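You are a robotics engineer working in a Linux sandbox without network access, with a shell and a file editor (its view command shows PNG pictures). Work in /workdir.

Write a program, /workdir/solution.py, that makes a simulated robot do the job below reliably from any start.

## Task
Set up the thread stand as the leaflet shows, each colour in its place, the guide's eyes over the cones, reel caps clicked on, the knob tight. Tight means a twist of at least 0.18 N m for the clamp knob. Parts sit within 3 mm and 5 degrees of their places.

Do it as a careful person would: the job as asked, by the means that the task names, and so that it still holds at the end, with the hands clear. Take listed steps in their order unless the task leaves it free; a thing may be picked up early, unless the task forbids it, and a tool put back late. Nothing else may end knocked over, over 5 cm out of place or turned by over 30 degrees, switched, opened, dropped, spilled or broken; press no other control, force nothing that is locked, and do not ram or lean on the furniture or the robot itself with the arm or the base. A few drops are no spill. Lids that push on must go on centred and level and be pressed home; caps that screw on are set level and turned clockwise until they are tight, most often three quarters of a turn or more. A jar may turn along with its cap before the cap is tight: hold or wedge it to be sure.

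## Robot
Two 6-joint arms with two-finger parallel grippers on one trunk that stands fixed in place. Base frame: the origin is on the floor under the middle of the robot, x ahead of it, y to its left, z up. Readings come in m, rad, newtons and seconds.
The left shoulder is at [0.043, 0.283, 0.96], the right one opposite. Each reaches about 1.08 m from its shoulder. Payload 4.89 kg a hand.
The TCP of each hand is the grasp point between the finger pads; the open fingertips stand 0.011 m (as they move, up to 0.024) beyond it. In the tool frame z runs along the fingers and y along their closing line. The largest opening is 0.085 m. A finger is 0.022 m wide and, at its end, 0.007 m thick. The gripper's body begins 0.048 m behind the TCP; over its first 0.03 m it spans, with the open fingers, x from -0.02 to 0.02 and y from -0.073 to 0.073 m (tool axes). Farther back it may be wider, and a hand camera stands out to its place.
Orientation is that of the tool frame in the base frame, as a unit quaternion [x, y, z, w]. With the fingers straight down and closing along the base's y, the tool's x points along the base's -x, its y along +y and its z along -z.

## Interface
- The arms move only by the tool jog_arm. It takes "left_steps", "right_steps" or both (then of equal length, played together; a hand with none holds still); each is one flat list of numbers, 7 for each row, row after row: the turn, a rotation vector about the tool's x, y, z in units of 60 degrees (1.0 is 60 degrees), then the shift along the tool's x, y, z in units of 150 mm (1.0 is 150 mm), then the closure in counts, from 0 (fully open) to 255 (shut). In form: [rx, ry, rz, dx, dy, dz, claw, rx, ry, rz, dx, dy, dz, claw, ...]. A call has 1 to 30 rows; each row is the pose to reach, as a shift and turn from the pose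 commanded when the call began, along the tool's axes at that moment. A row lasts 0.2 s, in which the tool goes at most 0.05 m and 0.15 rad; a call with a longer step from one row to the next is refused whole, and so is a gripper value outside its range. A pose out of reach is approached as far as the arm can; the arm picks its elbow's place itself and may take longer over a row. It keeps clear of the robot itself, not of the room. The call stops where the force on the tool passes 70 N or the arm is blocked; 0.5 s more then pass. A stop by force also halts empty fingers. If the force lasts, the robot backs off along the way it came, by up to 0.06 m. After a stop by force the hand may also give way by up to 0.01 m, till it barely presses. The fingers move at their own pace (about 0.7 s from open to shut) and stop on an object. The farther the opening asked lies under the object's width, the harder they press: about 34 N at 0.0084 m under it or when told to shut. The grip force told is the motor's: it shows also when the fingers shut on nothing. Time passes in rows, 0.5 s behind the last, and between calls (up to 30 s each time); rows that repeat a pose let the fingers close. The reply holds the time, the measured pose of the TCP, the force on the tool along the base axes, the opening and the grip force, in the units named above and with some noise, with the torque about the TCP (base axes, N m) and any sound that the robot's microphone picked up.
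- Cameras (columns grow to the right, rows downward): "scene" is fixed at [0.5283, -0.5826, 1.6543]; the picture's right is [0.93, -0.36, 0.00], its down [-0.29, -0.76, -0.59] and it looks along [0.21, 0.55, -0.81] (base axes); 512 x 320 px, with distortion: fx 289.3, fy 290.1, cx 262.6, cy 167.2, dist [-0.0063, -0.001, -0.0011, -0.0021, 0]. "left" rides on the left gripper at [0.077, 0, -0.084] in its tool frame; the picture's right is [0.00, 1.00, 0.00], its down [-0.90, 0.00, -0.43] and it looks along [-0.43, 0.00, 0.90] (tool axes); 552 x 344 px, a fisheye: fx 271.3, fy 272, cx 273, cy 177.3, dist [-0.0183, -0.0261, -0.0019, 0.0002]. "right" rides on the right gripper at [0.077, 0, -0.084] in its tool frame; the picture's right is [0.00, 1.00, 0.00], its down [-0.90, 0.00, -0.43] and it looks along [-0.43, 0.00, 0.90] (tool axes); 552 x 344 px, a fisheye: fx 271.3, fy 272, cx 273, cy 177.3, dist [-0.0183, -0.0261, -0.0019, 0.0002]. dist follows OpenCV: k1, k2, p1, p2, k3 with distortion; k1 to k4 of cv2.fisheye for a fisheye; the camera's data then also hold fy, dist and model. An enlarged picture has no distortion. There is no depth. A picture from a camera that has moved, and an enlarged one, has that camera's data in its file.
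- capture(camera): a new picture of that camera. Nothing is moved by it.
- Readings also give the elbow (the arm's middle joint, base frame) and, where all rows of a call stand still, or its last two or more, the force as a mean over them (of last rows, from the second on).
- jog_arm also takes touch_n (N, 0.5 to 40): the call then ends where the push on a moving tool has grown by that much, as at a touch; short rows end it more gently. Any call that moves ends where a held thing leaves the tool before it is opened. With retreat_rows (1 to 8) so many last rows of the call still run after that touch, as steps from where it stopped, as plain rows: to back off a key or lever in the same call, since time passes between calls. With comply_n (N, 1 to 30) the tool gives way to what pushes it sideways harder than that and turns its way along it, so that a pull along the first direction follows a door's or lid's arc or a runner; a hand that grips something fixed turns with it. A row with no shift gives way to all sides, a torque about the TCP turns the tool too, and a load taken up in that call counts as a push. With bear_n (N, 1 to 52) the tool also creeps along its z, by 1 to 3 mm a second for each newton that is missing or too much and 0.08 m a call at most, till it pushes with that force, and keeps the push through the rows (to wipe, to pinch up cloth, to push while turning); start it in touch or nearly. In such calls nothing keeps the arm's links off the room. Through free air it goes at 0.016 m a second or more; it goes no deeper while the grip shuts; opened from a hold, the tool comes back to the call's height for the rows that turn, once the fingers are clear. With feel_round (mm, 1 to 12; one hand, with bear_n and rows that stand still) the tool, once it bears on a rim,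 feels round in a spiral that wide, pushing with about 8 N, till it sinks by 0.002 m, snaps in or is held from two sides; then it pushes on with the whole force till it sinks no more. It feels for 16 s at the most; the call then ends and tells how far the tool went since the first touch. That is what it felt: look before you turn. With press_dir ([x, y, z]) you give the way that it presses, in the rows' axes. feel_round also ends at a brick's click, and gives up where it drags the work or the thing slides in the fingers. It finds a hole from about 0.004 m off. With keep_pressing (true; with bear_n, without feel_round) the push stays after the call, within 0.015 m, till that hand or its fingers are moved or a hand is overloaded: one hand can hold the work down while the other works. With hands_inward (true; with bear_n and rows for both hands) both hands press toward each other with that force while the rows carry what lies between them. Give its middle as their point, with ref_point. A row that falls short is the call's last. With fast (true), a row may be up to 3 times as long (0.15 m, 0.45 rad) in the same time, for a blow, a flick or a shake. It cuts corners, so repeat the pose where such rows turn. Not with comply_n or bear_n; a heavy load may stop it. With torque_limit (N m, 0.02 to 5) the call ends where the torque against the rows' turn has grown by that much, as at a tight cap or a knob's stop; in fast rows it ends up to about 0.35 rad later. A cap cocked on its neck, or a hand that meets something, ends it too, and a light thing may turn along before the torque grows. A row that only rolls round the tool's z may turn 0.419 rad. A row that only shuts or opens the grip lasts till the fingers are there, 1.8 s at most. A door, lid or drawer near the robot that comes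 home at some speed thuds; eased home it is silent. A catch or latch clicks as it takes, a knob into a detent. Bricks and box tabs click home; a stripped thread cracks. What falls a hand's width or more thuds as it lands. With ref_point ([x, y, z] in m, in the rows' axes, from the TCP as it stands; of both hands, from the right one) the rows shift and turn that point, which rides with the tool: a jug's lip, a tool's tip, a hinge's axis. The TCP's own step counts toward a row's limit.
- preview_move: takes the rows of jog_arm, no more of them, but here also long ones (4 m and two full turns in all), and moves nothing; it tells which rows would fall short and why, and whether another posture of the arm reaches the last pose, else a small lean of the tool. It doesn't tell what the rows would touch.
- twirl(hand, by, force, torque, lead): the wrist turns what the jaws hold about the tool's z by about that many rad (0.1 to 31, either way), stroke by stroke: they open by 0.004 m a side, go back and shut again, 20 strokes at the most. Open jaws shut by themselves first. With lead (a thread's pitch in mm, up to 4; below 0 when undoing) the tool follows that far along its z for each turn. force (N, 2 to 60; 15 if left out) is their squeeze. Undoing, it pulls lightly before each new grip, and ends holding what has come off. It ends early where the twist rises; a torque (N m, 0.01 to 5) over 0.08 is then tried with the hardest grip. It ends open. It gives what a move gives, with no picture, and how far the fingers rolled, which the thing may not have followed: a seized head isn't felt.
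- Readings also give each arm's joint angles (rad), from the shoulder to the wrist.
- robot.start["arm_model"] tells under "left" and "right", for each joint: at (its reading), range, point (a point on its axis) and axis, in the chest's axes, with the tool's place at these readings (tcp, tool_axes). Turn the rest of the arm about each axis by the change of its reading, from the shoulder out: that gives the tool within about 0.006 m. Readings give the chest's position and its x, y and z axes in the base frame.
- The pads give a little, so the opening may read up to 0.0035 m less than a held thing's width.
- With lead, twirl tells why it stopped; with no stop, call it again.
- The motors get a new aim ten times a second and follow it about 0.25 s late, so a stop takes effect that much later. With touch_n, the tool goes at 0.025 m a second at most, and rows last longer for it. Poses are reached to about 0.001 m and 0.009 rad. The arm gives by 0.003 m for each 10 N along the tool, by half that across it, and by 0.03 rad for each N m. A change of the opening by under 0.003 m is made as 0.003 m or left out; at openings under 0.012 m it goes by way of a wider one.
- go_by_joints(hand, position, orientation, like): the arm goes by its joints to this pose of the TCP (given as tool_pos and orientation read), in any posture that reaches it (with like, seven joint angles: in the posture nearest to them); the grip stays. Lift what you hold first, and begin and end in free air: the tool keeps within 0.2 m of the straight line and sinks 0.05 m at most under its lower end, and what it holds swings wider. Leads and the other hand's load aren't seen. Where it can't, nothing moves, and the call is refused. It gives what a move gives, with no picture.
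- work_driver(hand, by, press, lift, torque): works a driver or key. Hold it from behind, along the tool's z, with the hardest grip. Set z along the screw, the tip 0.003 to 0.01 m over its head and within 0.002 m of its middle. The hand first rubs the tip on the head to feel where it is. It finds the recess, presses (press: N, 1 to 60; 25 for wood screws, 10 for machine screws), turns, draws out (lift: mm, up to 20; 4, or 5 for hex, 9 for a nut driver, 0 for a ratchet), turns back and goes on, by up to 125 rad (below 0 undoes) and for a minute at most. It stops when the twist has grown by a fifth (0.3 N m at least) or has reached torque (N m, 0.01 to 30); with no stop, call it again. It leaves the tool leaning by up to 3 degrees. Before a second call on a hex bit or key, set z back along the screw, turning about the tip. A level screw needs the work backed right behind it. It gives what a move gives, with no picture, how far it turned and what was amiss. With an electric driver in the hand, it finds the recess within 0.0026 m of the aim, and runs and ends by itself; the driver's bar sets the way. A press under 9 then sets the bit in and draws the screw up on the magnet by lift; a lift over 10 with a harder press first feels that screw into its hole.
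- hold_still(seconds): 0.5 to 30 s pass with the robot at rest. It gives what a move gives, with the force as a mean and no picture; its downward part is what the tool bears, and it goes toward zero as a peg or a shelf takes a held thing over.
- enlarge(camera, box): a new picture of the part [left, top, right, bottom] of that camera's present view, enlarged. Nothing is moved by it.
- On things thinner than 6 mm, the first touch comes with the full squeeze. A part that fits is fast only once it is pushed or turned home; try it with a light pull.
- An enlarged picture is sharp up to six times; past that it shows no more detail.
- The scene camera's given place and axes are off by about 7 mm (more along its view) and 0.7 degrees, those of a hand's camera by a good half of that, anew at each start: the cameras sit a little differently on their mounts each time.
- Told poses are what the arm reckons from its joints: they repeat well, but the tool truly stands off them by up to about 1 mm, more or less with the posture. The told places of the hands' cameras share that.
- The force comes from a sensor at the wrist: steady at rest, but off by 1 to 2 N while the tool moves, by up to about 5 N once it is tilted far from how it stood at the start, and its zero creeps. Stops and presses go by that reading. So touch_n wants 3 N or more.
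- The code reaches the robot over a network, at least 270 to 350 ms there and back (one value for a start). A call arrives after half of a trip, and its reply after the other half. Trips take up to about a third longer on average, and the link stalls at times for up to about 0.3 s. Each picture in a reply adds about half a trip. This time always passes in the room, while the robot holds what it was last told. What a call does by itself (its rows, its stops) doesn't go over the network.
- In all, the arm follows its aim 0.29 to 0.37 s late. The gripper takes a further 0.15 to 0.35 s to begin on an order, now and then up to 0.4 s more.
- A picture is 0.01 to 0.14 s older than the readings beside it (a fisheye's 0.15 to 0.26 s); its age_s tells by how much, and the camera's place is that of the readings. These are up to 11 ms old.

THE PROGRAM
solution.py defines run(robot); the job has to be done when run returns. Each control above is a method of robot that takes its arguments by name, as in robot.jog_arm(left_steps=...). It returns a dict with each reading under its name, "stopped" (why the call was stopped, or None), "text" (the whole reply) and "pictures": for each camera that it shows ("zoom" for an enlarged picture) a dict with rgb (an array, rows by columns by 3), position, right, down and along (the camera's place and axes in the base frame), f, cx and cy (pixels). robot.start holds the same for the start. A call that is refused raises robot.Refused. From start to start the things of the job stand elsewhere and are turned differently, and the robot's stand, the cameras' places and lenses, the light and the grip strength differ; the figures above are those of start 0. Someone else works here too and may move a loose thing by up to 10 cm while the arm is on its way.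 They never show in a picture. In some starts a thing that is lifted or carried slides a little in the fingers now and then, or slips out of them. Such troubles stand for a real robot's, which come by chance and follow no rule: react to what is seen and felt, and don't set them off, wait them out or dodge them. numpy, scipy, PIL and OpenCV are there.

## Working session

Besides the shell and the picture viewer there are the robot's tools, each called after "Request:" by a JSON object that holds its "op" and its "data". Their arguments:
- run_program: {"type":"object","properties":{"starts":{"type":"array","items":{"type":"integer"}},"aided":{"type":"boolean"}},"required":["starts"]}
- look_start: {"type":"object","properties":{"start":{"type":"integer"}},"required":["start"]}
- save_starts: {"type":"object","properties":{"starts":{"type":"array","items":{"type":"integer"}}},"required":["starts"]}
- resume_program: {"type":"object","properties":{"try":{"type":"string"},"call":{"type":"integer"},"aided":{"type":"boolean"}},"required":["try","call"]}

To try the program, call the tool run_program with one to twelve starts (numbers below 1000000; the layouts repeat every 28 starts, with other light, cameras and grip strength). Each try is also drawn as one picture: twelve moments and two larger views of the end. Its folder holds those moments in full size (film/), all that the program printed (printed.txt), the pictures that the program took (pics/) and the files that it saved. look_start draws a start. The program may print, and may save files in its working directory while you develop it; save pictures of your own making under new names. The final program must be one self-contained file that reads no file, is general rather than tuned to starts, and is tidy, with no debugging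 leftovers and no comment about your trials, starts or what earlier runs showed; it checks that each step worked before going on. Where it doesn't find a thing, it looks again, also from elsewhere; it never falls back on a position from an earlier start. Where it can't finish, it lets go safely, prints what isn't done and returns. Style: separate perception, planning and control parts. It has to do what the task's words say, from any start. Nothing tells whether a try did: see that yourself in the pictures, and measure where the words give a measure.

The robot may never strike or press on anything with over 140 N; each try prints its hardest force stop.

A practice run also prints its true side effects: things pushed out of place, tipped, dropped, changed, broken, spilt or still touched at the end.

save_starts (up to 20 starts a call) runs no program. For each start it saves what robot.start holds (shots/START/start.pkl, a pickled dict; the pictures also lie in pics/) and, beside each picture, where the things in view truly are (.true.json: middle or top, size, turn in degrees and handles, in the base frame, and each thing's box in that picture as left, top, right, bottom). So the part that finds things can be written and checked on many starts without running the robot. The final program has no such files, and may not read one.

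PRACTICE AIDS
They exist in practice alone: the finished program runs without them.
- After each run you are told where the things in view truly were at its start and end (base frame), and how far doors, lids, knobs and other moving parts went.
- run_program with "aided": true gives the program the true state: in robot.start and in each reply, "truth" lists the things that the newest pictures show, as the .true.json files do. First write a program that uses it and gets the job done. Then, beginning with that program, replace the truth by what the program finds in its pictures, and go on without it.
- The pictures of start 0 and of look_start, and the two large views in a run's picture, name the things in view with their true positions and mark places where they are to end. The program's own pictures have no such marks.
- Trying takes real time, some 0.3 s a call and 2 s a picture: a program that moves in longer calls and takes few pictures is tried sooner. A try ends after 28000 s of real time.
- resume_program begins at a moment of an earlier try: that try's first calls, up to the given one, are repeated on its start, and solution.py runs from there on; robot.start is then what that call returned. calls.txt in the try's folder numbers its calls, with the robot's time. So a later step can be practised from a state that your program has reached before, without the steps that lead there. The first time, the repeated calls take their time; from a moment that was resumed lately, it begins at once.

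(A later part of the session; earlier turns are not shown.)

```bash
cd /workdir; cat dev/a_geometry.py
```

```text
"""Sets up the thread stand as its leaflet shows.

The file has five parts: geometry (shapes of the kit and of the hand), perception (pictures to
poses), planning (grasps and paths), control (arm moves and contacts) and the job itself.
Lengths are in metres, angles in radians.
"""
import itertools
from dataclasses import dataclass, replace

import cv2
import numpy as np
from scipy.spatial.transform import Rotation

DEG = np.pi / 180
UP = np.array([0.0, 0.0, 1.0])
HANDS = ("left", "right")
SIDE = {"left": 1, "right": -1}


class Setback(Exception):
    """A step did not work out; it may be tried again."""


class Failure(Exception):
    """The job cannot be finished."""


# ======================================================================================
# Geometry
# ======================================================================================

def turn(vector):
    return Rotation.from_rotvec(vector).as_matrix()


def turn_vector(matrix):
    return Rotation.from_matrix(matrix).as_rotvec()


def yaw_turn(angle):
    c, s = np.cos(angle), np.sin(angle)
    return np.array([[c, -s, 0.0], [s, c, 0.0], [0.0, 0.0, 1.0]])


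def wrap(angle, period=2 * np.pi):
    return (angle + period / 2) % period - period / 2


def unit(vectors):
    return vectors / np.maximum(np.linalg.norm(vectors, axis=-1, keepdims=True), 1e-12)


class Pose:
    """A place and an orientation; the columns of R are the frame's axes."""

    def __init__(self, p=(0, 0, 0), R=None):
        self.p = np.array(p, float)
        self.R = np.eye(3) if R is None else np.array(R, float)

    def __mul__(self, other):
        return Pose(self.p + self.R @ other.p, self.R @ other.R)

    def inverse(self):
        return Pose(-self.R.T @ self.p, self.R.T)

    def apply(self, points):
        return np.asarray(points) @ self.R.T + self.p

    def local(self, points):
        return (np.asarray(points) - self.p) @ self.R

    def shifted(self, shift):
        return Pose(self.p + shift, self.R)

    def raised(self, height):
        return Pose(self.p + height * UP, self.R)

    def nudged(self, change, frame):
        """Shifted by change[:3] along the frame's axes and turned by change[3:] about them."""
        return frame * Pose(change[:3], turn(change[3:])) * frame.inverse() * self

    @property
    def yaw(self):
        return np.arctan2(self.R[1, 0], self.R[0, 0])

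    @property
    def tilt(self):
        return np.arccos(np.clip(self.R[2, 2], -1, 1))


def tool_axes(azimuth, lean):
    """Fingers down, closing across `azimuth` and leaning toward it; the camera is on the other side."""
    return yaw_turn(azimuth) @ turn([0, -lean, 0]) @ np.diag([-1.0, 1.0, -1.0])


def azimuth_of(tool):
    return np.arctan2(-tool.R[0, 1], tool.R[1, 1])


def line(start, end, spacing=0.003):
    """Sample points along a straight edge, with its direction at each."""
    start, end = np.array(start, float), np.array(end, float)
    count = int(np.clip(np.linalg.norm(end - start) / spacing, 3, 24))
    share = (np.arange(count) + 1.0) / (count + 1)
    return start + share[:, None] * (end - start), np.tile(unit(end - start), (count, 1))


def circle(centre, radius):
    """Sample points round a level circle, with its direction at each."""
    count = int(np.clip(radius / 0.0004, 12, 40))
    angle = (np.arange(count) + 0.5) * 2 * np.pi / count
    c, s = np.cos(angle), np.sin(angle)
    return centre + radius * np.c_[c, s, 0 * c], np.c_[-s, c, 0 * c]


def box_distance(excess):
    """Signed distance from the excesses over a box's half sizes (last axis)."""
    return np.linalg.norm(np.maximum(excess, 0), axis=-1) + np.minimum(excess.max(axis=-1), 0)


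class Round:
    """A frustum along z. `seen` names the edges that show: (f)oot, (w)alls, (t)op, the rims' (o)utline.

    `bores` are the radii and heights of the mouths of its holes.
    """

    def __init__(self, radii, heights, seen="", at=(0, 0), bores=()):
        self.radii = np.broadcast_to(np.array(radii, float), 2)
        self.heights = np.array(heights, float)
        self.seen, self.at, self.bores = seen, np.array(at, float), bores

    def distance(self, points):
        z = points[..., 2]
        radial = np.hypot(points[..., 0] - self.at[0], points[..., 1] - self.at[1])
        radial = radial - np.interp(z, self.heights, self.radii)
        axial = np.maximum(self.heights[0] - z, z - self.heights[1])
        outside = np.hypot(np.maximum(radial, 0), np.maximum(axial, 0))
        return outside + np.minimum(np.maximum(radial, axial), 0)

    def edges(self, eye, toppled=False):
        foot, top = (np.append(self.at, z) for z in self.heights)
        slope = np.diff(self.radii)[0] / np.diff(self.heights)[0]
        seen = "ow" if toppled else self.seen
        for key, centre, radius, up in zip("ft", (foot, top), self.radii, (-1, 1)):
            points, directions = circle(centre, radius)
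            if key in seen:
                yield points, directions
            elif "o" in seen:
                wall_shows = ((eye - points) * (unit(points - centre) - slope * UP)).sum(axis=1) > 0
                outline = wall_shows != (up * (eye[2] - centre[2]) > 0)
                yield points[outline], directions[outline]
        for radius, height in self.bores:
            yield circle(np.append(self.at, height), radius)
        sight = eye - foot
        cosine = (self.radii[0] + slope * sight[2]) / max(np.hypot(*sight[:2]), 1e-9)
        if "w" in seen and abs(cosine) < 0.98:
            for side in (1, -1):
                angle = np.arctan2(sight[1], sight[0]) + side * np.arccos(cosine)
                outward = np.array([np.cos(angle), np.sin(angle), 0])
                yield line(foot + self.radii[0] * outward, top + self.radii[1] * outward)

    def skin(self):
        count = int(np.diff(self.heights)[0] / 0.012) + 2
        rings = [circle(np.append(self.at, z), r)[0][::2] for z, r in
                 zip(np.linspace(*self.heights, count), np.linspace(*self.radii, count))]
        return np.vstack(rings)


class Dome(Round):
    """A spheroid with its middle and its top at these heights; its outline shows."""

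    def __init__(self, radius, heights):
        super().__init__((radius, 0.45 * radius), heights)
        self.centre = np.array([0, 0, heights[0]])
        self.axes = np.array([radius, radius, heights[1] - heights[0]])

    def distance(self, points):
        return (np.linalg.norm((points - self.centre) / self.axes, axis=-1) - 1) * self.axes[2]

    def edges(self, eye, toppled=False):
        sight = (eye - self.centre) / self.axes
        level = unit(np.cross(UP, sight) + [1e-9, 0, 0])
        upward = np.cross(unit(sight), level)
        angle = np.arange(40)[:, None] * 9 * DEG
        rim = np.sqrt(1 - 1 / (sight @ sight)) * (np.cos(angle) * level + np.sin(angle) * upward)
        points = self.axes * (sight / (sight @ sight) + rim)
        shown = points[:, 2] > -0.003
        yield self.centre + points[shown], unit(self.axes * (np.cos(angle) * upward - np.sin(angle) * level))[shown]


class Brick:
    """A box, given by its spans. `seen` names the edges that show: (f)oot, (w)alls, (t)op."""

    def __init__(self, x, y, z, seen="", hole=None):
        spans = np.sort(np.array([x, y, z], float), axis=1)
        self.centre, self.half = spans.mean(axis=1), np.diff(spans, axis=1)[:, 0] / 2
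        self.seen, self.hole = seen, hole

    def distance(self, points):
        return box_distance(np.abs(points - self.centre) - self.half)

    def corners(self, margin=0.0):
        return self.centre + (self.half + margin) * np.array(list(itertools.product((-1, 1), repeat=3)))

    def edges(self, eye, toppled=False):
        ring = np.array([[1, 1], [-1, 1], [-1, -1], [1, -1]])

        def loop(half, level):
            return self.centre + np.c_[ring * half, np.full(4, level * self.half[2])]

        foot, top = loop(self.half[:2], -1), loop(self.half[:2], 1)
        loops = [rim for rim, key in ((foot, "f"), (top, "t")) if key in self.seen]
        if self.hole:
            loops.append(loop(np.array(self.hole) / 2, 1))
        for rim in loops:
            for i in range(4):
                yield line(rim[i - 1], rim[i], 0.002)
        if "w" in self.seen:
            for i in range(4):
                yield line(foot[i], top[i])

    def skin(self):
        counts = np.minimum(np.ceil(2 * self.half / 0.007).astype(int) + 1, 22)
        grid = np.array(list(itertools.product(*(np.linspace(-1, 1, n) for n in counts))))
        on_side = np.abs(grid[:, :2]).max(axis=1) > 0.999
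        return self.centre + self.half * grid[on_side | (grid[:, 2] > 0.999)]


class Slab(Brick):
    """A plate with round corners and eased edges; only its outline shows."""

    def __init__(self, half_x, half_y, height, corner, ease):
        super().__init__((-half_x, half_x), (-half_y, half_y), (0, height))
        self.corner, self.ease = corner, ease
        inner = self.half[:2] - corner
        rim, outward = [], []
        for axis, sign in itertools.product((0, 1), (1, -1)):
            normal = sign * np.eye(2)[axis]
            for along in np.linspace(-1, 1, int(np.clip(inner[1 - axis] / 0.004, 3, 28))):
                rim.append(normal * self.half[:2] + along * (inner * np.eye(2)[1 - axis]))
                outward.append(normal)
        if corner > 0.008:
            for angle in np.arange(11.25, 360, 22.5) * DEG:
                normal = np.array([np.cos(angle), np.sin(angle)])
                rim.append(np.sign(normal) * inner + corner * normal)
                outward.append(normal)
        self.rim, self.outward = np.array(rim), np.array(outward)

    def distance(self, points):
        excess = np.abs(points - self.centre) - self.half
        flat = box_distance(excess[..., :2] + self.corner) - self.corner
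        return box_distance(np.stack([flat, excess[..., 2]], axis=-1) + self.ease) - self.ease

    def edges(self, eye, toppled=False):
        top = 2 * self.half[2]
        facing = ((eye[:2] - self.rim) * self.outward).sum(axis=1)
        normal = unit(np.c_[np.full(len(facing), eye[2] - top), -facing])
        level = np.where(facing < 0, top - self.ease, self.ease) + self.ease * normal[:, 1]
        flat = self.rim + self.outward * (self.ease * (normal[:, 0] - 1))[:, None]
        yield np.c_[flat, level], np.c_[-self.outward[:, 1], self.outward[:, 0], 0 * level]


def both(half):
    return (-half, half)


# The kit. Each part's frame lies in the middle of its foot, z up. The base's y points to its socket.
CONE_COLOURS, REEL_COLOURS = ("red", "yellow", "blue"), ("green", "purple")
PLATE_TOP = 0.014
CONE_PINS = [(x, 0.008) for x in (-0.09, 0.0, 0.09)]
REEL_PINS = [(x, -0.052) for x in (-0.1, -0.045)]
CONE_PIN_TOP, REEL_PIN_TOP = 0.084, 0.079
SOCKET, SOCKET_TOP = (0.0, 0.058), 0.0416
RING, RING_TOP = (0.086, -0.05), 0.021
MAST_SHOULDER, TENON_TOP, MAST_LENGTH = 0.180, 0.1922, 0.205
HOLDER_FLANGE, REEL_TOP, GUIDE_TOP = 0.004, 0.055, 0.014
MAST_IN_BLOCK, BLOCK_TOP = 0.006, 0.032
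LEAFLET_SIZE, LEAFLET_LEAN = (0.42, 0.3), 30 * DEG

CONE = [Round(0.0275, (0, 0.004)), Round(0.024, (0.004, 0.0107)), Round((0.0287, 0.0213), (0.0107, 0.092), "fw"),
        Round((0.0213, 0.018), (0.092, 0.095)), Round(0.0121, (0.095, 0.1107), "fwt")]
REEL = [Round(0.01494, (0, 0.0045), "o", bores=[(0.0029, 0.0014)]), Round(0.0139, (0.0055, 0.0505), "fw"),
        Round(0.01496, (0.0505, 0.0547), "o", bores=[(0.0029, 0.0536)])]
SHAPES = {
    "base": [Slab(0.14, 0.078, PLATE_TOP + 0.001, 0.0207, 0.0038),
             Brick(both(0.014), SOCKET[1] + np.array(both(0.011)), (PLATE_TOP, SOCKET_TOP),
                   hole=(0.0162, 0.0102)),
             Round(0.025, (PLATE_TOP, RING_TOP), at=RING)]
            + [Round(0.0027, (PLATE_TOP, CONE_PIN_TOP - 0.002), "t", at) for at in CONE_PINS]
            + [Round(0.0021, (PLATE_TOP, REEL_PIN_TOP - 0.001), "t", at) for at in REEL_PINS],
    "block": [Slab(0.04, 0.035, BLOCK_TOP, 0.004, 0.002)],
    "mast": [Brick(both(0.008), both(0.005), (0, MAST_SHOULDER - 0.001), "fwt"),
             Brick(both(0.0057), both(0.0035), (MAST_SHOULDER, TENON_TOP), "wt"),
             Round(0.003, (TENON_TOP, MAST_LENGTH - 0.001), "w")],
    "holder": [Round(0.02815, (0, 0.0033), "t", bores=[(0.0032, 0.001)]), Round((0.0179, 0.0115), (0.0033, 0.036)),
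               Round(0.0109, (0.036, 0.0487), "wt", bores=[(0.0032, 0.0487)])],
    **{f"{colour} cone": CONE for colour in CONE_COLOURS},
    **{f"{colour} reel": REEL for colour in REEL_COLOURS},
    "cap": [Round(0.01406, (0, 0.0008), "t", bores=[(0.0022, 0)]), Round((0.0135, 0.0073), (0.0008, 0.004)),
            Round(0.00725, (0.004, 0.0146), "t")],
    "cushion": [Round(0.0203, (-0.0005, 0.02), "f"), Round(0.0186, (0.02, 0.0209), "t"), Dome(0.019, (0.0236, 0.037))],
    "guide": [Slab(0.1049, 0.00905, GUIDE_TOP + 0.0004, 0.003, 0.003),
              Brick(both(0.007), both(0.005), (0.013, GUIDE_TOP - 0.0002), hole=(0.0112, 0.0072))]
             + [Brick(x + np.array(both(0.001)), (-0.044, -0.009), (0.006, 0.008)) for x, _ in CONE_PINS]
             + [Round(0.006, (0.0061, 0.0071), "t", (x, -0.05)) for x, _ in CONE_PINS],
    "knob": [Round(0.0084, (0, 0.0133), "fw", bores=[(0.003, 0)]), Round(0.014, (0.0133, 0.0232), "fwt")],
    "leaflet": [Brick(both(LEAFLET_SIZE[0] / 2), (0, LEAFLET_SIZE[1]), (-0.003, 0), "t")],
}
# The tilts (degrees) at which a part that has fallen over comes to rest.
RESTING_TILTS = {"mast": (90,), "holder": (111, 180), "cushion": (90,), "cap": (117, 180), "knob": (67, 90, 180),
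                 **{f"{colour} cone": (96,) for colour in CONE_COLOURS},
                 **{f"{colour} reel": (90,) for colour in REEL_COLOURS}}
SKINS = {kind: np.vstack([solid.skin() for solid in solids]) for kind, solids in SHAPES.items()}
BOUNDS = {kind: Brick(*zip(skin.min(axis=0) - 0.001, skin.max(axis=0) + 0.001))
          for kind, skin in SKINS.items()}


@dataclass(eq=False)
class Thing:
    kind: str
    pose: Pose

    def distance(self, points, within=0.05):
        """Signed distance of points to the thing; exact only up to `within`."""
        local = self.pose.local(points)
        distance = BOUNDS[self.kind].distance(local)
        near = distance < within
        if near.any():
            distance[near] = np.min([s.distance(local[near]) for s in SHAPES[self.kind]], axis=0)
        return distance

    def edges(self, eye):
        """Points and directions, in the thing's frame, of the edges that may show from `eye`."""
        eye = self.pose.local(eye)
        points, directions = zip(*(e for solid in SHAPES[self.kind] for e in solid.edges(eye, self.toppled)))
        return np.vstack(points), np.vstack(directions)

    def skin(self):
        return self.pose.apply(SKINS[self.kind])

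    @property
    def toppled(self):
        return self.kind != "leaflet" and self.pose.tilt > 20 * DEG

    @property
    def middle(self):
        return self.pose.apply(BOUNDS[self.kind].centre)


def resting(kind, axes, point, over, floor):
    """The pose of a part that is turned so and lies on the floor, with that point of it over a place."""
    return Pose([*(over[:2] - (axes @ point)[:2]), floor - (SKINS[kind] @ axes[2]).min()], axes)


# The hand, in the tool frame.
WIDEST = 0.085
PAD_HALF_WIDTH = 0.011
CAMERA_PLACE = np.array([0.077, 0.0, -0.084])


def fingertip(opening):
    """How far the fingertips stand beyond the TCP."""
    return np.interp(opening, [0, 0.028, 0.043, 0.057, 0.07, 0.085],
                     [0.0245, 0.0243, 0.0228, 0.0203, 0.0168, 0.011])


def finger_bricks(opening):
    tip, gap = fingertip(opening), opening / 2
    knuckle = np.interp(opening, [0, 0.03, WIDEST], [0.063, 0.068, 0.076])
    bricks = []
    for side in (1, -1):
        for half_x, y, z in ((PAD_HALF_WIDTH, (gap, gap + 0.007), (tip - 0.007, tip)),
                             (PAD_HALF_WIDTH, (gap, gap + 0.014), (tip - 0.039, tip - 0.007)),
                             (0.016, (gap + 0.001, gap + 0.032), (tip - 0.058, tip - 0.039)),
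                             (0.019, (0.02, (gap + 0.032 + knuckle) / 2 + 0.003), (-0.06, tip - 0.058)),
                             (0.019, (0.03, knuckle), (-0.095, -0.048))):
            bricks.append(Brick(both(half_x), side * np.array(y), z))
    return bricks


# Edges of an open fingertip that stand out against the background; the other finger mirrors them.
FINGER_EDGES = [((-0.0107, 0.0427, -0.022), (-0.0107, 0.0427, 0.003)),
                ((-0.005, 0.0427, 0.0117), (0.006, 0.0427, 0.0117)),
                ((0.0104, 0.0435, 0.0095), (0.0104, 0.0485, 0.0095))]
PALM = Brick(both(0.02), both(0.044), (-0.105, -0.048))
HAND_BODY = [PALM,
             Brick((-0.056, -0.02), both(0.019), (-0.124, -0.084)),
             Brick((0.063, 0.102), both(0.016), (-0.118, -0.078)),
             Brick((0.03, 0.07), both(0.007), (-0.128, -0.1))]
```

```bash
cd /workdir; cat dev/c_planning.py
```

```text
# ======================================================================================
# Planning
# ======================================================================================

ARM_AXIS, SHOULDER_HEIGHT = np.array([0.06, 0.42]), 0.96
UPPER_ARM, FOREARM, WRIST_ASIDE, WRIST_LINK, TOOL_LENGTH = 0.425, 0.392, 0.134, 0.1, 0.242
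ROLL_LIMIT = 2.95
SPARE_TO_TAKE, SPARE_TO_LEAVE = 0.016, 0.008  # how much wider than a part the fingers open
LIFT, HOVER = 0.04, 0.016  # how far a part is lifted at first, and how far over its host it is looked at


class Posture:
    """The arm's shape for a tool pose: the reach that it has to spare, its wrist's roll, its links."""

    def __init__(self, hand, tool):
        side, along = SIDE[hand], tool.R[:, 2]
        shoulder = np.array([ARM_AXIS[0], side * ARM_AXIS[1], SHOULDER_HEIGHT])
        wrist = tool.p - TOOL_LENGTH * along
        x, y, _ = wrist - shoulder
        self.heading = np.arctan2(y, x) + side * np.arcsin(WRIST_ASIDE / max(np.hypot(x, y), 0.2))
        outward, aside = yaw_turn(self.heading).T[:2]
        link = unit(np.cross(along, aside))
        joint = wrist - WRIST_LINK * link
        out, high = (joint - shoulder) @ outward, joint[2] - shoulder[2]
        span = np.hypot(out, high)
        self.spare = min(UPPER_ARM + FOREARM - span, span - 0.22)
        self.roll = np.arctan2(tool.R[:, 0] @ np.cross(along, link), -tool.R[:, 0] @ link)
        cosine = (span ** 2 + UPPER_ARM ** 2 - FOREARM ** 2) / (2 * span * UPPER_ARM)
        rise = np.arctan2(high, out) + np.arccos(np.clip(cosine, -1, 1))
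        elbow = shoulder + UPPER_ARM * (np.cos(rise) * outward + np.sin(rise) * UP)
        forearm_end = joint + side * WRIST_ASIDE * aside
        self.links = [(tool.p - 0.14 * along, wrist - 0.015 * along, 0.042), (wrist, joint - 0.015 * link, 0.047),
                      (joint, forearm_end + side * 0.01 * aside, 0.055), (forearm_end, elbow, 0.052)]

    def holds(self, spare):
        return self.spare >= spare and abs(self.roll) <= ROLL_LIMIT


class Body:
    """The hand at one opening, with what it holds (a thing whose pose is in the tool frame)."""

    def __init__(self, hand, opening, held=None):
        bricks = finger_bricks(opening) + HAND_BODY
        self.hand, self.held = hand, held
        self.centres = np.array([brick.centre for brick in bricks])
        self.halves = np.array([brick.half for brick in bricks])
        self.corners = np.vstack([brick.corners() for brick in bricks])

    def room(self, tool, points, posture=None):
        """The gap between the hand, the arm and the load on one side and points on the other."""
        local = tool.local(points)
        gaps = [0.05]
        near = local[(np.abs(local - [0.02, 0, -0.05]) < 0.125).all(axis=1)]
        if len(near):
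            gaps.append(box_distance(np.abs(near[:, None] - self.centres) - self.halves).min())
        for start, end, radius in (posture or Posture(self.hand, tool)).links:
            low = min(start[2], end[2]) - radius
            gaps.append(low - TABLE_HEIGHT)
            high = points[points[:, 2] > low - 0.05]
            if len(high):
                share = np.clip((high - start) @ (end - start) / ((end - start) ** 2).sum(), 0, 1)
                gaps.append(np.linalg.norm(high - start - share[:, None] * (end - start), axis=1).min() - radius)
        if self.held and len(points):
            gaps.append(self.held.distance(local).min())
        return min(gaps)

    def depth(self, tool):
        """How far the lowest point of the hand or its load hangs under the TCP."""
        points = np.vstack([self.corners, self.held.skin()]) if self.held else self.corners
        return -(points @ tool.R[2]).min()


def skin_of(things):
    return np.vstack([np.zeros((0, 3))] + [thing.skin() for thing in things])


def skin_and_shade(things):
    """The skin, and the space under what hangs high: the hand cannot come straight down there."""
    points = skin_of(things)
    high = skin_of(thing for thing in things if thing.pose.p[2] > TABLE_HEIGHT + 0.15)[::3]
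    return np.vstack([points] + [high - depth * UP for depth in np.arange(0.025, 0.19, 0.025)])


@dataclass(frozen=True)
class Grip:
    """Where a part is held. The tool's axis crosses the part's at `crossing`; the tips stay over `floor`."""
    width: float
    floor: float
    crossing: float
    azimuths: tuple = None
    offset: float = 0.0
    cost: float = 0.0

    @property
    def point(self):
        return np.array([self.offset, 0, self.crossing])

    def tool(self, azimuth, lean):
        """The tool's pose in the part's frame."""
        axes = tool_axes(azimuth, lean)
        beyond = (self.crossing - self.floor - PAD_HALF_WIDTH * abs(np.sin(lean))) / np.cos(lean)
        return Pose(self.point + (beyond - fingertip(self.width)) * axes[:, 2], axes)


ACROSS_Y, ACROSS_X = (0, np.pi), (np.pi / 2, -np.pi / 2)
GRIPS = {
    "mast": [Grip(0.010, 0.148, 0.168, ACROSS_Y), Grip(0.016, 0.148, 0.168, ACROSS_X, cost=0.3)],
    "holder": [Grip(0.022, 0.0365, 0.047)],
    **{f"{colour} cone": [Grip(0.024, 0.098, 0.109)] for colour in CONE_COLOURS},
    **{f"{colour} reel": [Grip(0.030, 0.035, 0.048)] for colour in REEL_COLOURS},
    "cap": [Grip(0.015, 0.0037, 0.014)],
    "cushion": [Grip(0.040, 0.010, 0.021)],
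    "guide": [Grip(0.018, 0.002, 0.013, ACROSS_Y, offset, cost=(offset / 0.03) ** 2)
              for offset in (0.018, -0.018, 0.04, -0.04, 0.065, -0.065)],
    "knob": [Grip(0.028, 0.010, 0.021)],
}
KNOB_GRIP = Grip(0.028, 0.012, 0.023)  # while it is screwed down, from its seat
PERIODS = {"mast": np.pi, "guide": 2 * np.pi}  # the turn after which a part that is not round is the same again
# How far under its host's top a part has to get to be on it; a cap is pressed on from the top.
BITES = {"cushion": 0.0035, "knob": 0.002, "cap": -0.004}
AZIMUTHS = np.arange(0, 360, 10) * DEG
LEANS = sorted(np.arange(-55, 56, 5) * DEG, key=abs)


@dataclass
class Station:
    """A way to stand at a part: the tool's pose in the part's frame and what it costs."""
    cost: float
    tool: Pose


def station(body, part, tool_in_part, rise, points, to_beat=np.inf):
    """Judges one tool pose at a part, from which the hand must be able to go up by `rise`."""
    tool = part.pose * tool_in_part
    low, high = Posture(body.hand, tool), Posture(body.hand, tool.raised(rise))
    spare = min(low.spare, high.spare)
    if not (low.holds(0.012) and high.holds(0.012)):
        return None
    cost = (max(0.04 - spare, 0) / 0.02) ** 2 + 0.1 * (low.roll / np.pi) ** 2 + 4 * max(abs(low.roll) - 2.7, 0)
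    if cost >= to_beat:
        return None
    lowest = tool.p[2] - body.depth(tool)
    room = body.room(tool, points[points[:, 2] > lowest - 0.001], low)
    if room < 0.002 or body.room(tool, part.skin(), low) < 0.0003 or lowest < TABLE_HEIGHT:
        return None
    cost += (max(0.018 - room, 0) / 0.007) ** 2
    return Station(cost, tool_in_part) if cost < to_beat else None


def best_station(body, part, tools, rise, points):
    best = None
    for tool in tools:
        best = station(body, part, tool, rise, points, best.cost if best else np.inf) or best
    return best


def foot_sight(tool_in_part):
    """The angle, from the fingers' way toward the camera's side, at which the camera sees the part's foot."""
    x, _, z = tool_in_part.inverse().p - CAMERA_PLACE
    return np.arctan2(x, z)


@dataclass(eq=False)
class Place:
    """Where a part goes: its foot's pose on a host (None: the table), and how far over that it meets the host."""
    kind: str
    host: str
    seat: Pose
    rise: float = 0.0

    def pose(self, things):
        hosts = [thing for thing in things if thing.kind == self.host]
        return hosts[0].pose * self.seat if hosts else self.seat


def assembly_places(cones, reels):
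    """The leaflet's steps in their order."""
    def on_base(kind, at, seat, entry):
        return Place(kind, "base", Pose([*at, seat]), entry - seat)

    return ([on_base("mast", SOCKET, PLATE_TOP, SOCKET_TOP)]
            + [on_base("holder", pin, PLATE_TOP, CONE_PIN_TOP) for pin in CONE_PINS]
            + [on_base(f"{colour} cone", pin, PLATE_TOP + HOLDER_FLANGE, CONE_PIN_TOP)
               for colour, pin in zip(cones, CONE_PINS)]
            + [on_base(f"{colour} reel", pin, PLATE_TOP, REEL_PIN_TOP) for colour, pin in zip(reels, REEL_PINS)]
            + [on_base("cap", pin, PLATE_TOP + REEL_TOP, REEL_PIN_TOP) for pin in REEL_PINS]
            + [on_base("cushion", RING, PLATE_TOP, RING_TOP),
               Place("guide", "mast", Pose(MAST_SHOULDER * UP), MAST_LENGTH - MAST_SHOULDER),
               Place("knob", "guide", Pose(GUIDE_TOP * UP), MAST_LENGTH - MAST_SHOULDER - GUIDE_TOP)])


@dataclass
class Plan:
    """How a part is taken and set down; it is let go `drop` over its place and slides down the rest."""
    cost: float
    part: Thing
    place: Place
    hand: str
    grip: Grip
    take: Pose
    put: Pose
    drop: float

    @property
    def turning(self):
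        """Whether a toppled part is only turned over on the table."""
        return self.part.toppled and not self.place.host


def cheapest(plans):
    return min(filter(None, plans), key=lambda plan: plan.cost, default=None)


def ways_round(kind, tool_in_part):
    """The tool poses, in the part's frame, that hold it alike."""
    yaws = np.arange(0, 6, PERIODS[kind]) if kind in PERIODS else AZIMUTHS
    return [Pose(R=yaw_turn(yaw)) * tool_in_part for yaw in yaws]


def plan_put(hand, grip, tool_in_part, place, drop, things, points):
    """The best way round in which to set down a part that is held so."""
    goal = Thing(place.kind, place.pose(things).raised(drop))
    return best_station(Body(hand, grip.width + SPARE_TO_LEAVE), goal, ways_round(place.kind, tool_in_part),
                        place.rise - drop + HOVER, points)


def plan_transfer(part, place, things, drop=0.0):
    """The cheapest way to bring a part to a place in one grip."""
    points = skin_and_shade([thing for thing in things if thing is not part])
    best = None
    for lean, grip, hand in itertools.product(LEANS, GRIPS[part.kind], HANDS):
        cost = grip.cost + (lean / (28 * DEG)) ** 2 + drop / 0.0075
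        if (best and cost >= best.cost) or foot_sight(grip.tool(0, lean)) > 7 * DEG:
            continue
        for azimuth in grip.azimuths or (0,):
            tool = grip.tool(azimuth, lean)
            put = plan_put(hand, grip, tool, place, drop, things, points)
            take = put and best_station(Body(hand, grip.width + SPARE_TO_TAKE), part,
                                        [tool] if grip.azimuths else ways_round(part.kind, tool), LIFT, points)
            if take:
                best = cheapest([best, Plan(cost + take.cost + put.cost, part, place, hand, grip,
                                            take.tool, put.tool, drop)])
    return best


def free_spots(part, things, top, count=4):
    """Places on the table, near the part and within reach of both arms, with room for the hand round them."""
    free = cv2.erode(top, np.ones((21, 21) if part.toppled else (3, 3)))
    points = skin_of(thing for thing in things if thing is not part)
    cells = np.clip(np.round((points[:, :2] - GRID[0, 0]) / CELL).astype(int), 0, np.array(top.shape) - 1)
    free[cells[:, 0], cells[:, 1]] = 0
    radius = BOUNDS[part.kind].half[:2 + part.toppled].max()
    room = CELL * cv2.distanceTransform(np.uint8(free), cv2.DIST_L2, 5) - radius
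    reach = np.hypot(GRID[..., 0] - ARM_AXIS[0], np.abs(GRID[..., 1]) + ARM_AXIS[1])
    cost = (20 * np.maximum(0.06 - room, 0) + 10 * np.maximum(reach - 0.82, 0)
            + np.linalg.norm(GRID - part.pose.p[:2], axis=-1) + np.where(room < 0.02, np.inf, 0))
    for _ in range(count):
        cell = np.unravel_index(cost.argmin(), cost.shape)
        if not np.isfinite(cost[cell]):
            return
        for yaw in np.arange(4 if part.kind == "guide" else 1) * np.pi / 2:
            yield Place(part.kind, None, Pose([*GRID[cell], TABLE_HEIGHT], yaw_turn(yaw)))
        cost[np.linalg.norm(GRID - GRID[cell], axis=-1) < 0.09] = np.inf


# How a toppled part is held, and the tilt (degrees) from which it settles upright when it is let go.
RIGHTING = {"mast": (Grip(0.016, 0, 0.125), 0), "holder": (Grip(0.0225, 0, 0.046), 36),
            "cushion": (Grip(0.040, 0, 0.012), 20), "cap": (Grip(0.028, 0, 0.0015), 40),
            "knob": (Grip(0.028, 0, 0.018), 4),
            **{f"{colour} cone": (Grip(0.050, 0, 0.06), 6) for colour in CONE_COLOURS},
            **{f"{colour} reel": (Grip(0.028, 0, 0.0275), 6) for colour in REEL_COLOURS}}


def lean_cost(tool):
    return (np.arccos(-tool.R[2, 2]) / (35 * DEG)) ** 2


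def toppled_grasps(part, points):
    """Ways to take a toppled part, cheapest first: plans that lack their end, and the heading of the part's top."""
    grip, axis = RIGHTING[part.kind][0], part.pose.R[:, 2]
    if part.kind == "mast" and abs(part.pose.R[2, 0]) > 0.7:
        grip = replace(grip, width=0.010)
    point = part.pose.apply(grip.point)
    over_floor = point[2] - part.skin()[:, 2].min() - 0.0012
    headings = AZIMUTHS[::3] if axis[2] < -0.95 else [np.arctan2(axis[1], axis[0])]
    grasps = []
    for heading, side, lean, hand in itertools.product(headings, (0, np.pi), LEANS, HANDS):
        axes = tool_axes(heading + side, lean)
        deepest = (over_floor - PAD_HALF_WIDTH * abs(np.sin(lean))) / np.cos(lean)
        for beyond in {min(deepest, 0.003), min(deepest, 0.009)}:
            tool = Pose(point + (beyond - fingertip(grip.width)) * axes[:, 2], axes)
            take = station(Body(hand, grip.width + SPARE_TO_TAKE), part, part.pose.inverse() * tool, LIFT, points)
            if take:
                cost = take.cost + lean_cost(tool) + (0.009 - beyond) / 0.008
                grasps.append((Plan(cost, part, None, hand, grip, take.tool, take.tool, 0.0), heading))
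    return sorted(grasps, key=lambda pair: pair[0].cost)


def plan_turning(grasps, goals, points):
    """The cheapest way to leave a toppled part at one of the goals: (spot, heading, tilt, cost)."""
    best = None
    for grasp, heading in grasps:
        part, body = grasp.part, Body(grasp.hand, grasp.grip.width + SPARE_TO_LEAVE)
        headed = yaw_turn(-heading) @ part.pose.R
        upright = turn([0, -np.arctan2(headed[0, 2], headed[2, 2]), 0]) @ headed
        for tilt in {goal[2] for goal in goals}:
            lying = resting(part.kind, turn([0, tilt, 0]) @ upright, BOUNDS[part.kind].centre, np.zeros(2), 0.0)
            tool = lying * grasp.take
            drop = max(body.depth(tool) - tool.p[2] + 0.001, 0)
            own_cost = grasp.cost + lean_cost(tool) + (drop / 0.004) ** 2
            for spot, yaw, _, extra in (goal for goal in goals if goal[2] == tilt):
                cost = own_cost + extra
                if drop > 0.01 or tool.R[2, 2] > -0.5 or (best and cost >= best.cost):
                    continue
                seat = Pose(spot, yaw_turn(yaw)) * lying.raised(drop)
                put = station(body, Thing(part.kind, seat), grasp.take, LIFT, points)
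                if put:
                    best = cheapest([best, replace(grasp, cost=cost + put.cost, place=Place(part.kind, None, seat))])
    return best


def plan_righting(part, place, spots, things):
    """The cheapest way to stand a toppled part up in one grip: the mast in its socket, others on a spot."""
    points = skin_and_shade(things)
    grasps = toppled_grasps(part, points)
    if part.kind != "mast":
        tilts = np.linspace(0, RIGHTING[part.kind][1], 3) * DEG
        return plan_turning(grasps, [(spot, yaw, tilt, 0.7 * (tilt / tilts[-1]) ** 2)
                                     for spot in spots for yaw in AZIMUTHS[::2] for tilt in tilts], points)
    plans = []
    for grasp, _ in grasps:
        steep = grasp.take.R[2, 2] < -0.55 and foot_sight(grasp.take) < 7 * DEG
        put = steep and plan_put(grasp.hand, grasp.grip, grasp.take, place, 0.0, things, points)
        if put:
            plans.append(replace(grasp, cost=grasp.cost + put.cost + lean_cost(put.tool), place=place, put=put.tool))
    return cheapest(plans)


def plan_recovery(part, place, things, top):
    """The next move for a toppled part: standing it up, or else laying it where that can be done."""
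    others = [thing for thing in things if thing is not part]
    spots = [spot.seat.p for spot in free_spots(part, things, top)]
    best = plan_righting(part, place, spots, others)
    if best and best.cost < 10:
        return best
    points = skin_and_shade(others)
    grasps, tilt = toppled_grasps(part, points), RESTING_TILTS[part.kind][0] * DEG
    for spot, yaw in itertools.product(spots[:3], AZIMUTHS[::4]):
        first = plan_turning(grasps, [(spot, yaw, tilt, 0.0), (spot, yaw, max(tilt, 100 * DEG), 1.0)], points)
        if first and not (best and 0.5 * first.cost + 6 >= best.cost):
            onward = plan_righting(Thing(part.kind, first.place.seat), place, [spot], others)
            best = cheapest([best, onward and replace(first, cost=0.5 * first.cost + onward.cost + 2)])
    return best


def plan_step(parts, place, things, top):
    """The cheapest way to bring one of the parts to its place: at once, or else to a better spot first."""
    for part in parts:
        recovery = part.toppled and plan_recovery(part, place, things, top)
        if recovery:
            return recovery
    parts = [part for part in parts if not part.toppled]
    drops = (0, 0.02) if place.kind.endswith(("reel", "holder")) else (0,)

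    def direct(part, others):
        return cheapest(plan_transfer(part, place, others, drop) for drop in drops)

    best = cheapest(direct(part, things) for part in parts)
    if place.kind == "mast" or (best and best.cost < 5):
        return best
    for part in parts:
        for spot in free_spots(part, things, top):
            onward = direct(Thing(part.kind, spot.seat), [thing for thing in things if thing is not part])
            first = onward and plan_transfer(part, spot, things)
            if first:
                first.cost = 0.5 * first.cost + onward.cost + 2
                best = cheapest([best, first])
    return best


def replan_put(plan, held, place, things, top):
    """A new way to set down a part that is in the fingers already: at its place, or else on the table."""
    tool_in_part, points = held.pose.inverse(), skin_and_shade(things)
    spots = [] if place and place.kind == "mast" else list(free_spots(plan.part, things, top))
    for goal, drop in [(place, 0.0), (place, plan.drop)] * bool(place) + [(spot, 0.0) for spot in spots]:
        put = plan_put(plan.hand, plan.grip, tool_in_part, goal, drop, things, points)
        if put:
            return replace(plan, place=goal, put=put.tool, drop=drop)
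    raise Setback(f"there is no way to set the {held.kind} down")


@dataclass
class Strokes:
    """How the knob is screwed down: from this tool pose (in the knob's frame), clockwise by `sweep`."""
    cost: float
    hand: str
    tool: Pose
    sweep: float


def plan_strokes(knob, things):
    """The hand and the lean with which the knob can be turned far in each stroke."""
    points = skin_of(thing for thing in things if thing.kind not in ("knob", "mast"))
    knob, grip, options = Thing("knob", Pose(knob.pose.p)), KNOB_GRIP, []
    for hand, lean in itertools.product(HANDS, np.arange(0, 46, 5) * DEG):
        body = Body(hand, grip.width + SPARE_TO_TAKE)
        stations = [station(body, knob, grip.tool(azimuth, lean), LIFT, points) for azimuth in AZIMUTHS]
        for first, steps in itertools.product(range(len(stations)), range(4, 16)):
            swept = [stations[first - i] for i in range(steps + 1)]
            if all(swept):
                sweep = steps * AZIMUTHS[1]
                cost = max(s.cost for s in swept) + (lean / (35 * DEG)) ** 2 + np.pi / sweep
                options.append(Strokes(cost, hand, swept[0].tool, sweep))
    return cheapest(options)


def glide(start, goal, pace=0.045, spin=None):
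    """Poses along a straight way, a row apart. The tool turns about the vertical by `spin` in all."""
    if spin is None:
        spin = wrap(azimuth_of(goal) - azimuth_of(start))
    rest = turn_vector(yaw_turn(-spin) @ goal.R @ start.R.T)
    angle = np.hypot(spin, np.linalg.norm(rest)) if abs(rest[2]) < 0.02 else abs(spin) + np.linalg.norm(rest)
    count = int(np.ceil(max(np.linalg.norm(goal.p - start.p) / pace, angle / 0.135, 1e-6)))
    return [Pose(start.p + share * (goal.p - start.p), yaw_turn(share * spin) @ turn(share * rest) @ start.R)
            for share in np.arange(1, count + 1) / count]


def within_reach(hand, tool, spare=0.008):
    """The pose, drawn back toward the shoulder as far as the arm needs."""
    inward = unit(np.array([ARM_AXIS[0], SIDE[hand] * ARM_AXIS[1], tool.p[2]]) - tool.p)
    for _ in range(6):
        missing = spare - Posture(hand, tool).spare
        if missing <= 0:
            break
        tool = tool.shifted((missing + 0.001) * inward)
    return tool


def route_margin(body, start, poses, points):
    """By how much a way keeps the gap that it should: a small one straight over its ends, else a wide one."""
    ends = [(end, min(0.5 * body.room(end, points), 0.004)) for end in (start, poses[-1])]
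    margin, last, roll = np.inf, start, Posture(body.hand, start).roll
    for pose in poses:
        for tool in glide(last, pose, 0.016):
            posture = Posture(body.hand, tool)
            if posture.spare < 0.002 or abs(posture.roll) > ROLL_LIMIT + 0.07 or abs(posture.roll - roll) > 1:
                return -np.inf
            wanted = min([0.022] + [gap + 0.5 * np.linalg.norm((tool.p - end.p)[:2])
                                    + 0.1 * np.linalg.norm(tool.R - end.R) for end, gap in ends])
            margin, roll = min(margin, body.room(tool, points, posture) - wanted), posture.roll
        last = pose
    return margin


def plan_route(body, start, goal, things, headroom):
    """A way up, across and down again; across, nothing hangs lower than `headroom` over the table."""
    points = skin_of(things)
    lowest = TABLE_HEIGHT + headroom + max(body.depth(start), body.depth(goal))
    short = wrap(azimuth_of(goal) - azimuth_of(start))
    best = (-0.012, None)
    for extra in (0, 0.03, 0.06, 0.1, 0.14, 0.19):
        over_start, over_goal = (end.raised(max(lowest + extra - end.p[2], 0)) for end in (start, goal))
        for spin in (short, short - np.copysign(2 * np.pi, short)):
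            legs = (glide(start, over_start, 0.03) + [over_start] + glide(over_start, over_goal, 0.042, spin)
                    + [over_goal] + glide(over_goal, goal, 0.03))
            poses = [within_reach(body.hand, pose) for pose in legs]
            margin = route_margin(body, start, poses, points)
            if margin >= 0:
                return poses
            if margin > best[0]:
                best = (margin, poses)
    if best[1] is None:
        raise Setback("there is no free way for the hand")
    return best[1]


def viewpoint(target, distance, azimuth, lean):
    """The tool pose from which the camera has `target` in the middle of what the hand leaves free."""
    axes = tool_axes(azimuth, lean)
    sight = np.array([-np.sin(16 * DEG), 0, np.cos(16 * DEG)])
    return Pose(target - axes @ (CAMERA_PLACE + distance * sight), axes)


def vantage_points(hand, target, things):
    """Two tool poses, well apart, from which the camera has a close and free view of `target`."""
    body, points, options = Body(hand, WIDEST), skin_and_shade(things), []
    for distance, lean, azimuth in itertools.product((0.25, 0.31, 0.39), np.array([10, -5, 25]) * DEG, AZIMUTHS[::2]):
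        tool = viewpoint(target, distance, azimuth, lean)
        posture, sight = Posture(hand, tool), unit(tool.apply(CAMERA_PLACE) - target)
        if posture.holds(0.02) and body.room(tool, points, posture) > 0.03:
            ray = target + np.arange(0.02, distance, 0.006)[:, None] * sight
            gap = min(thing.distance(ray).min() for thing in things)
            cost = distance / 0.08 + abs(lean - 10 * DEG) + 0.2 * abs(posture.roll) + max(0.02 - gap, 0) / 0.005
            options.append((cost, sight, tool))
    chosen = []
    for _, sight, tool in sorted(options, key=lambda option: option[0]):
        if all(sight @ other < np.cos(27 * DEG) for other, _ in chosen):
            chosen.append((sight, tool))
    return [tool for _, tool in chosen[:2]]


def descent(top, bottom, marks):
    """Heights, a row apart, that pass the marks slowly."""
    heights = [top]
    while heights[-1] > bottom:
        near = min(abs(heights[-1] - mark) for mark in marks) < 0.008
        heights.append(max(heights[-1] - (0.0016 if near else 0.005), bottom))
    return heights[1:]


def search_pattern(pitch=0.0016):
    """Level shifts: none, then two rings."""
    return [np.zeros(3)] + [ring * pitch * yaw_turn(angle)[:, 0] for ring in (1, 2)
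                            for angle in np.arange(6 * ring) * np.pi / (3 * ring)]
```

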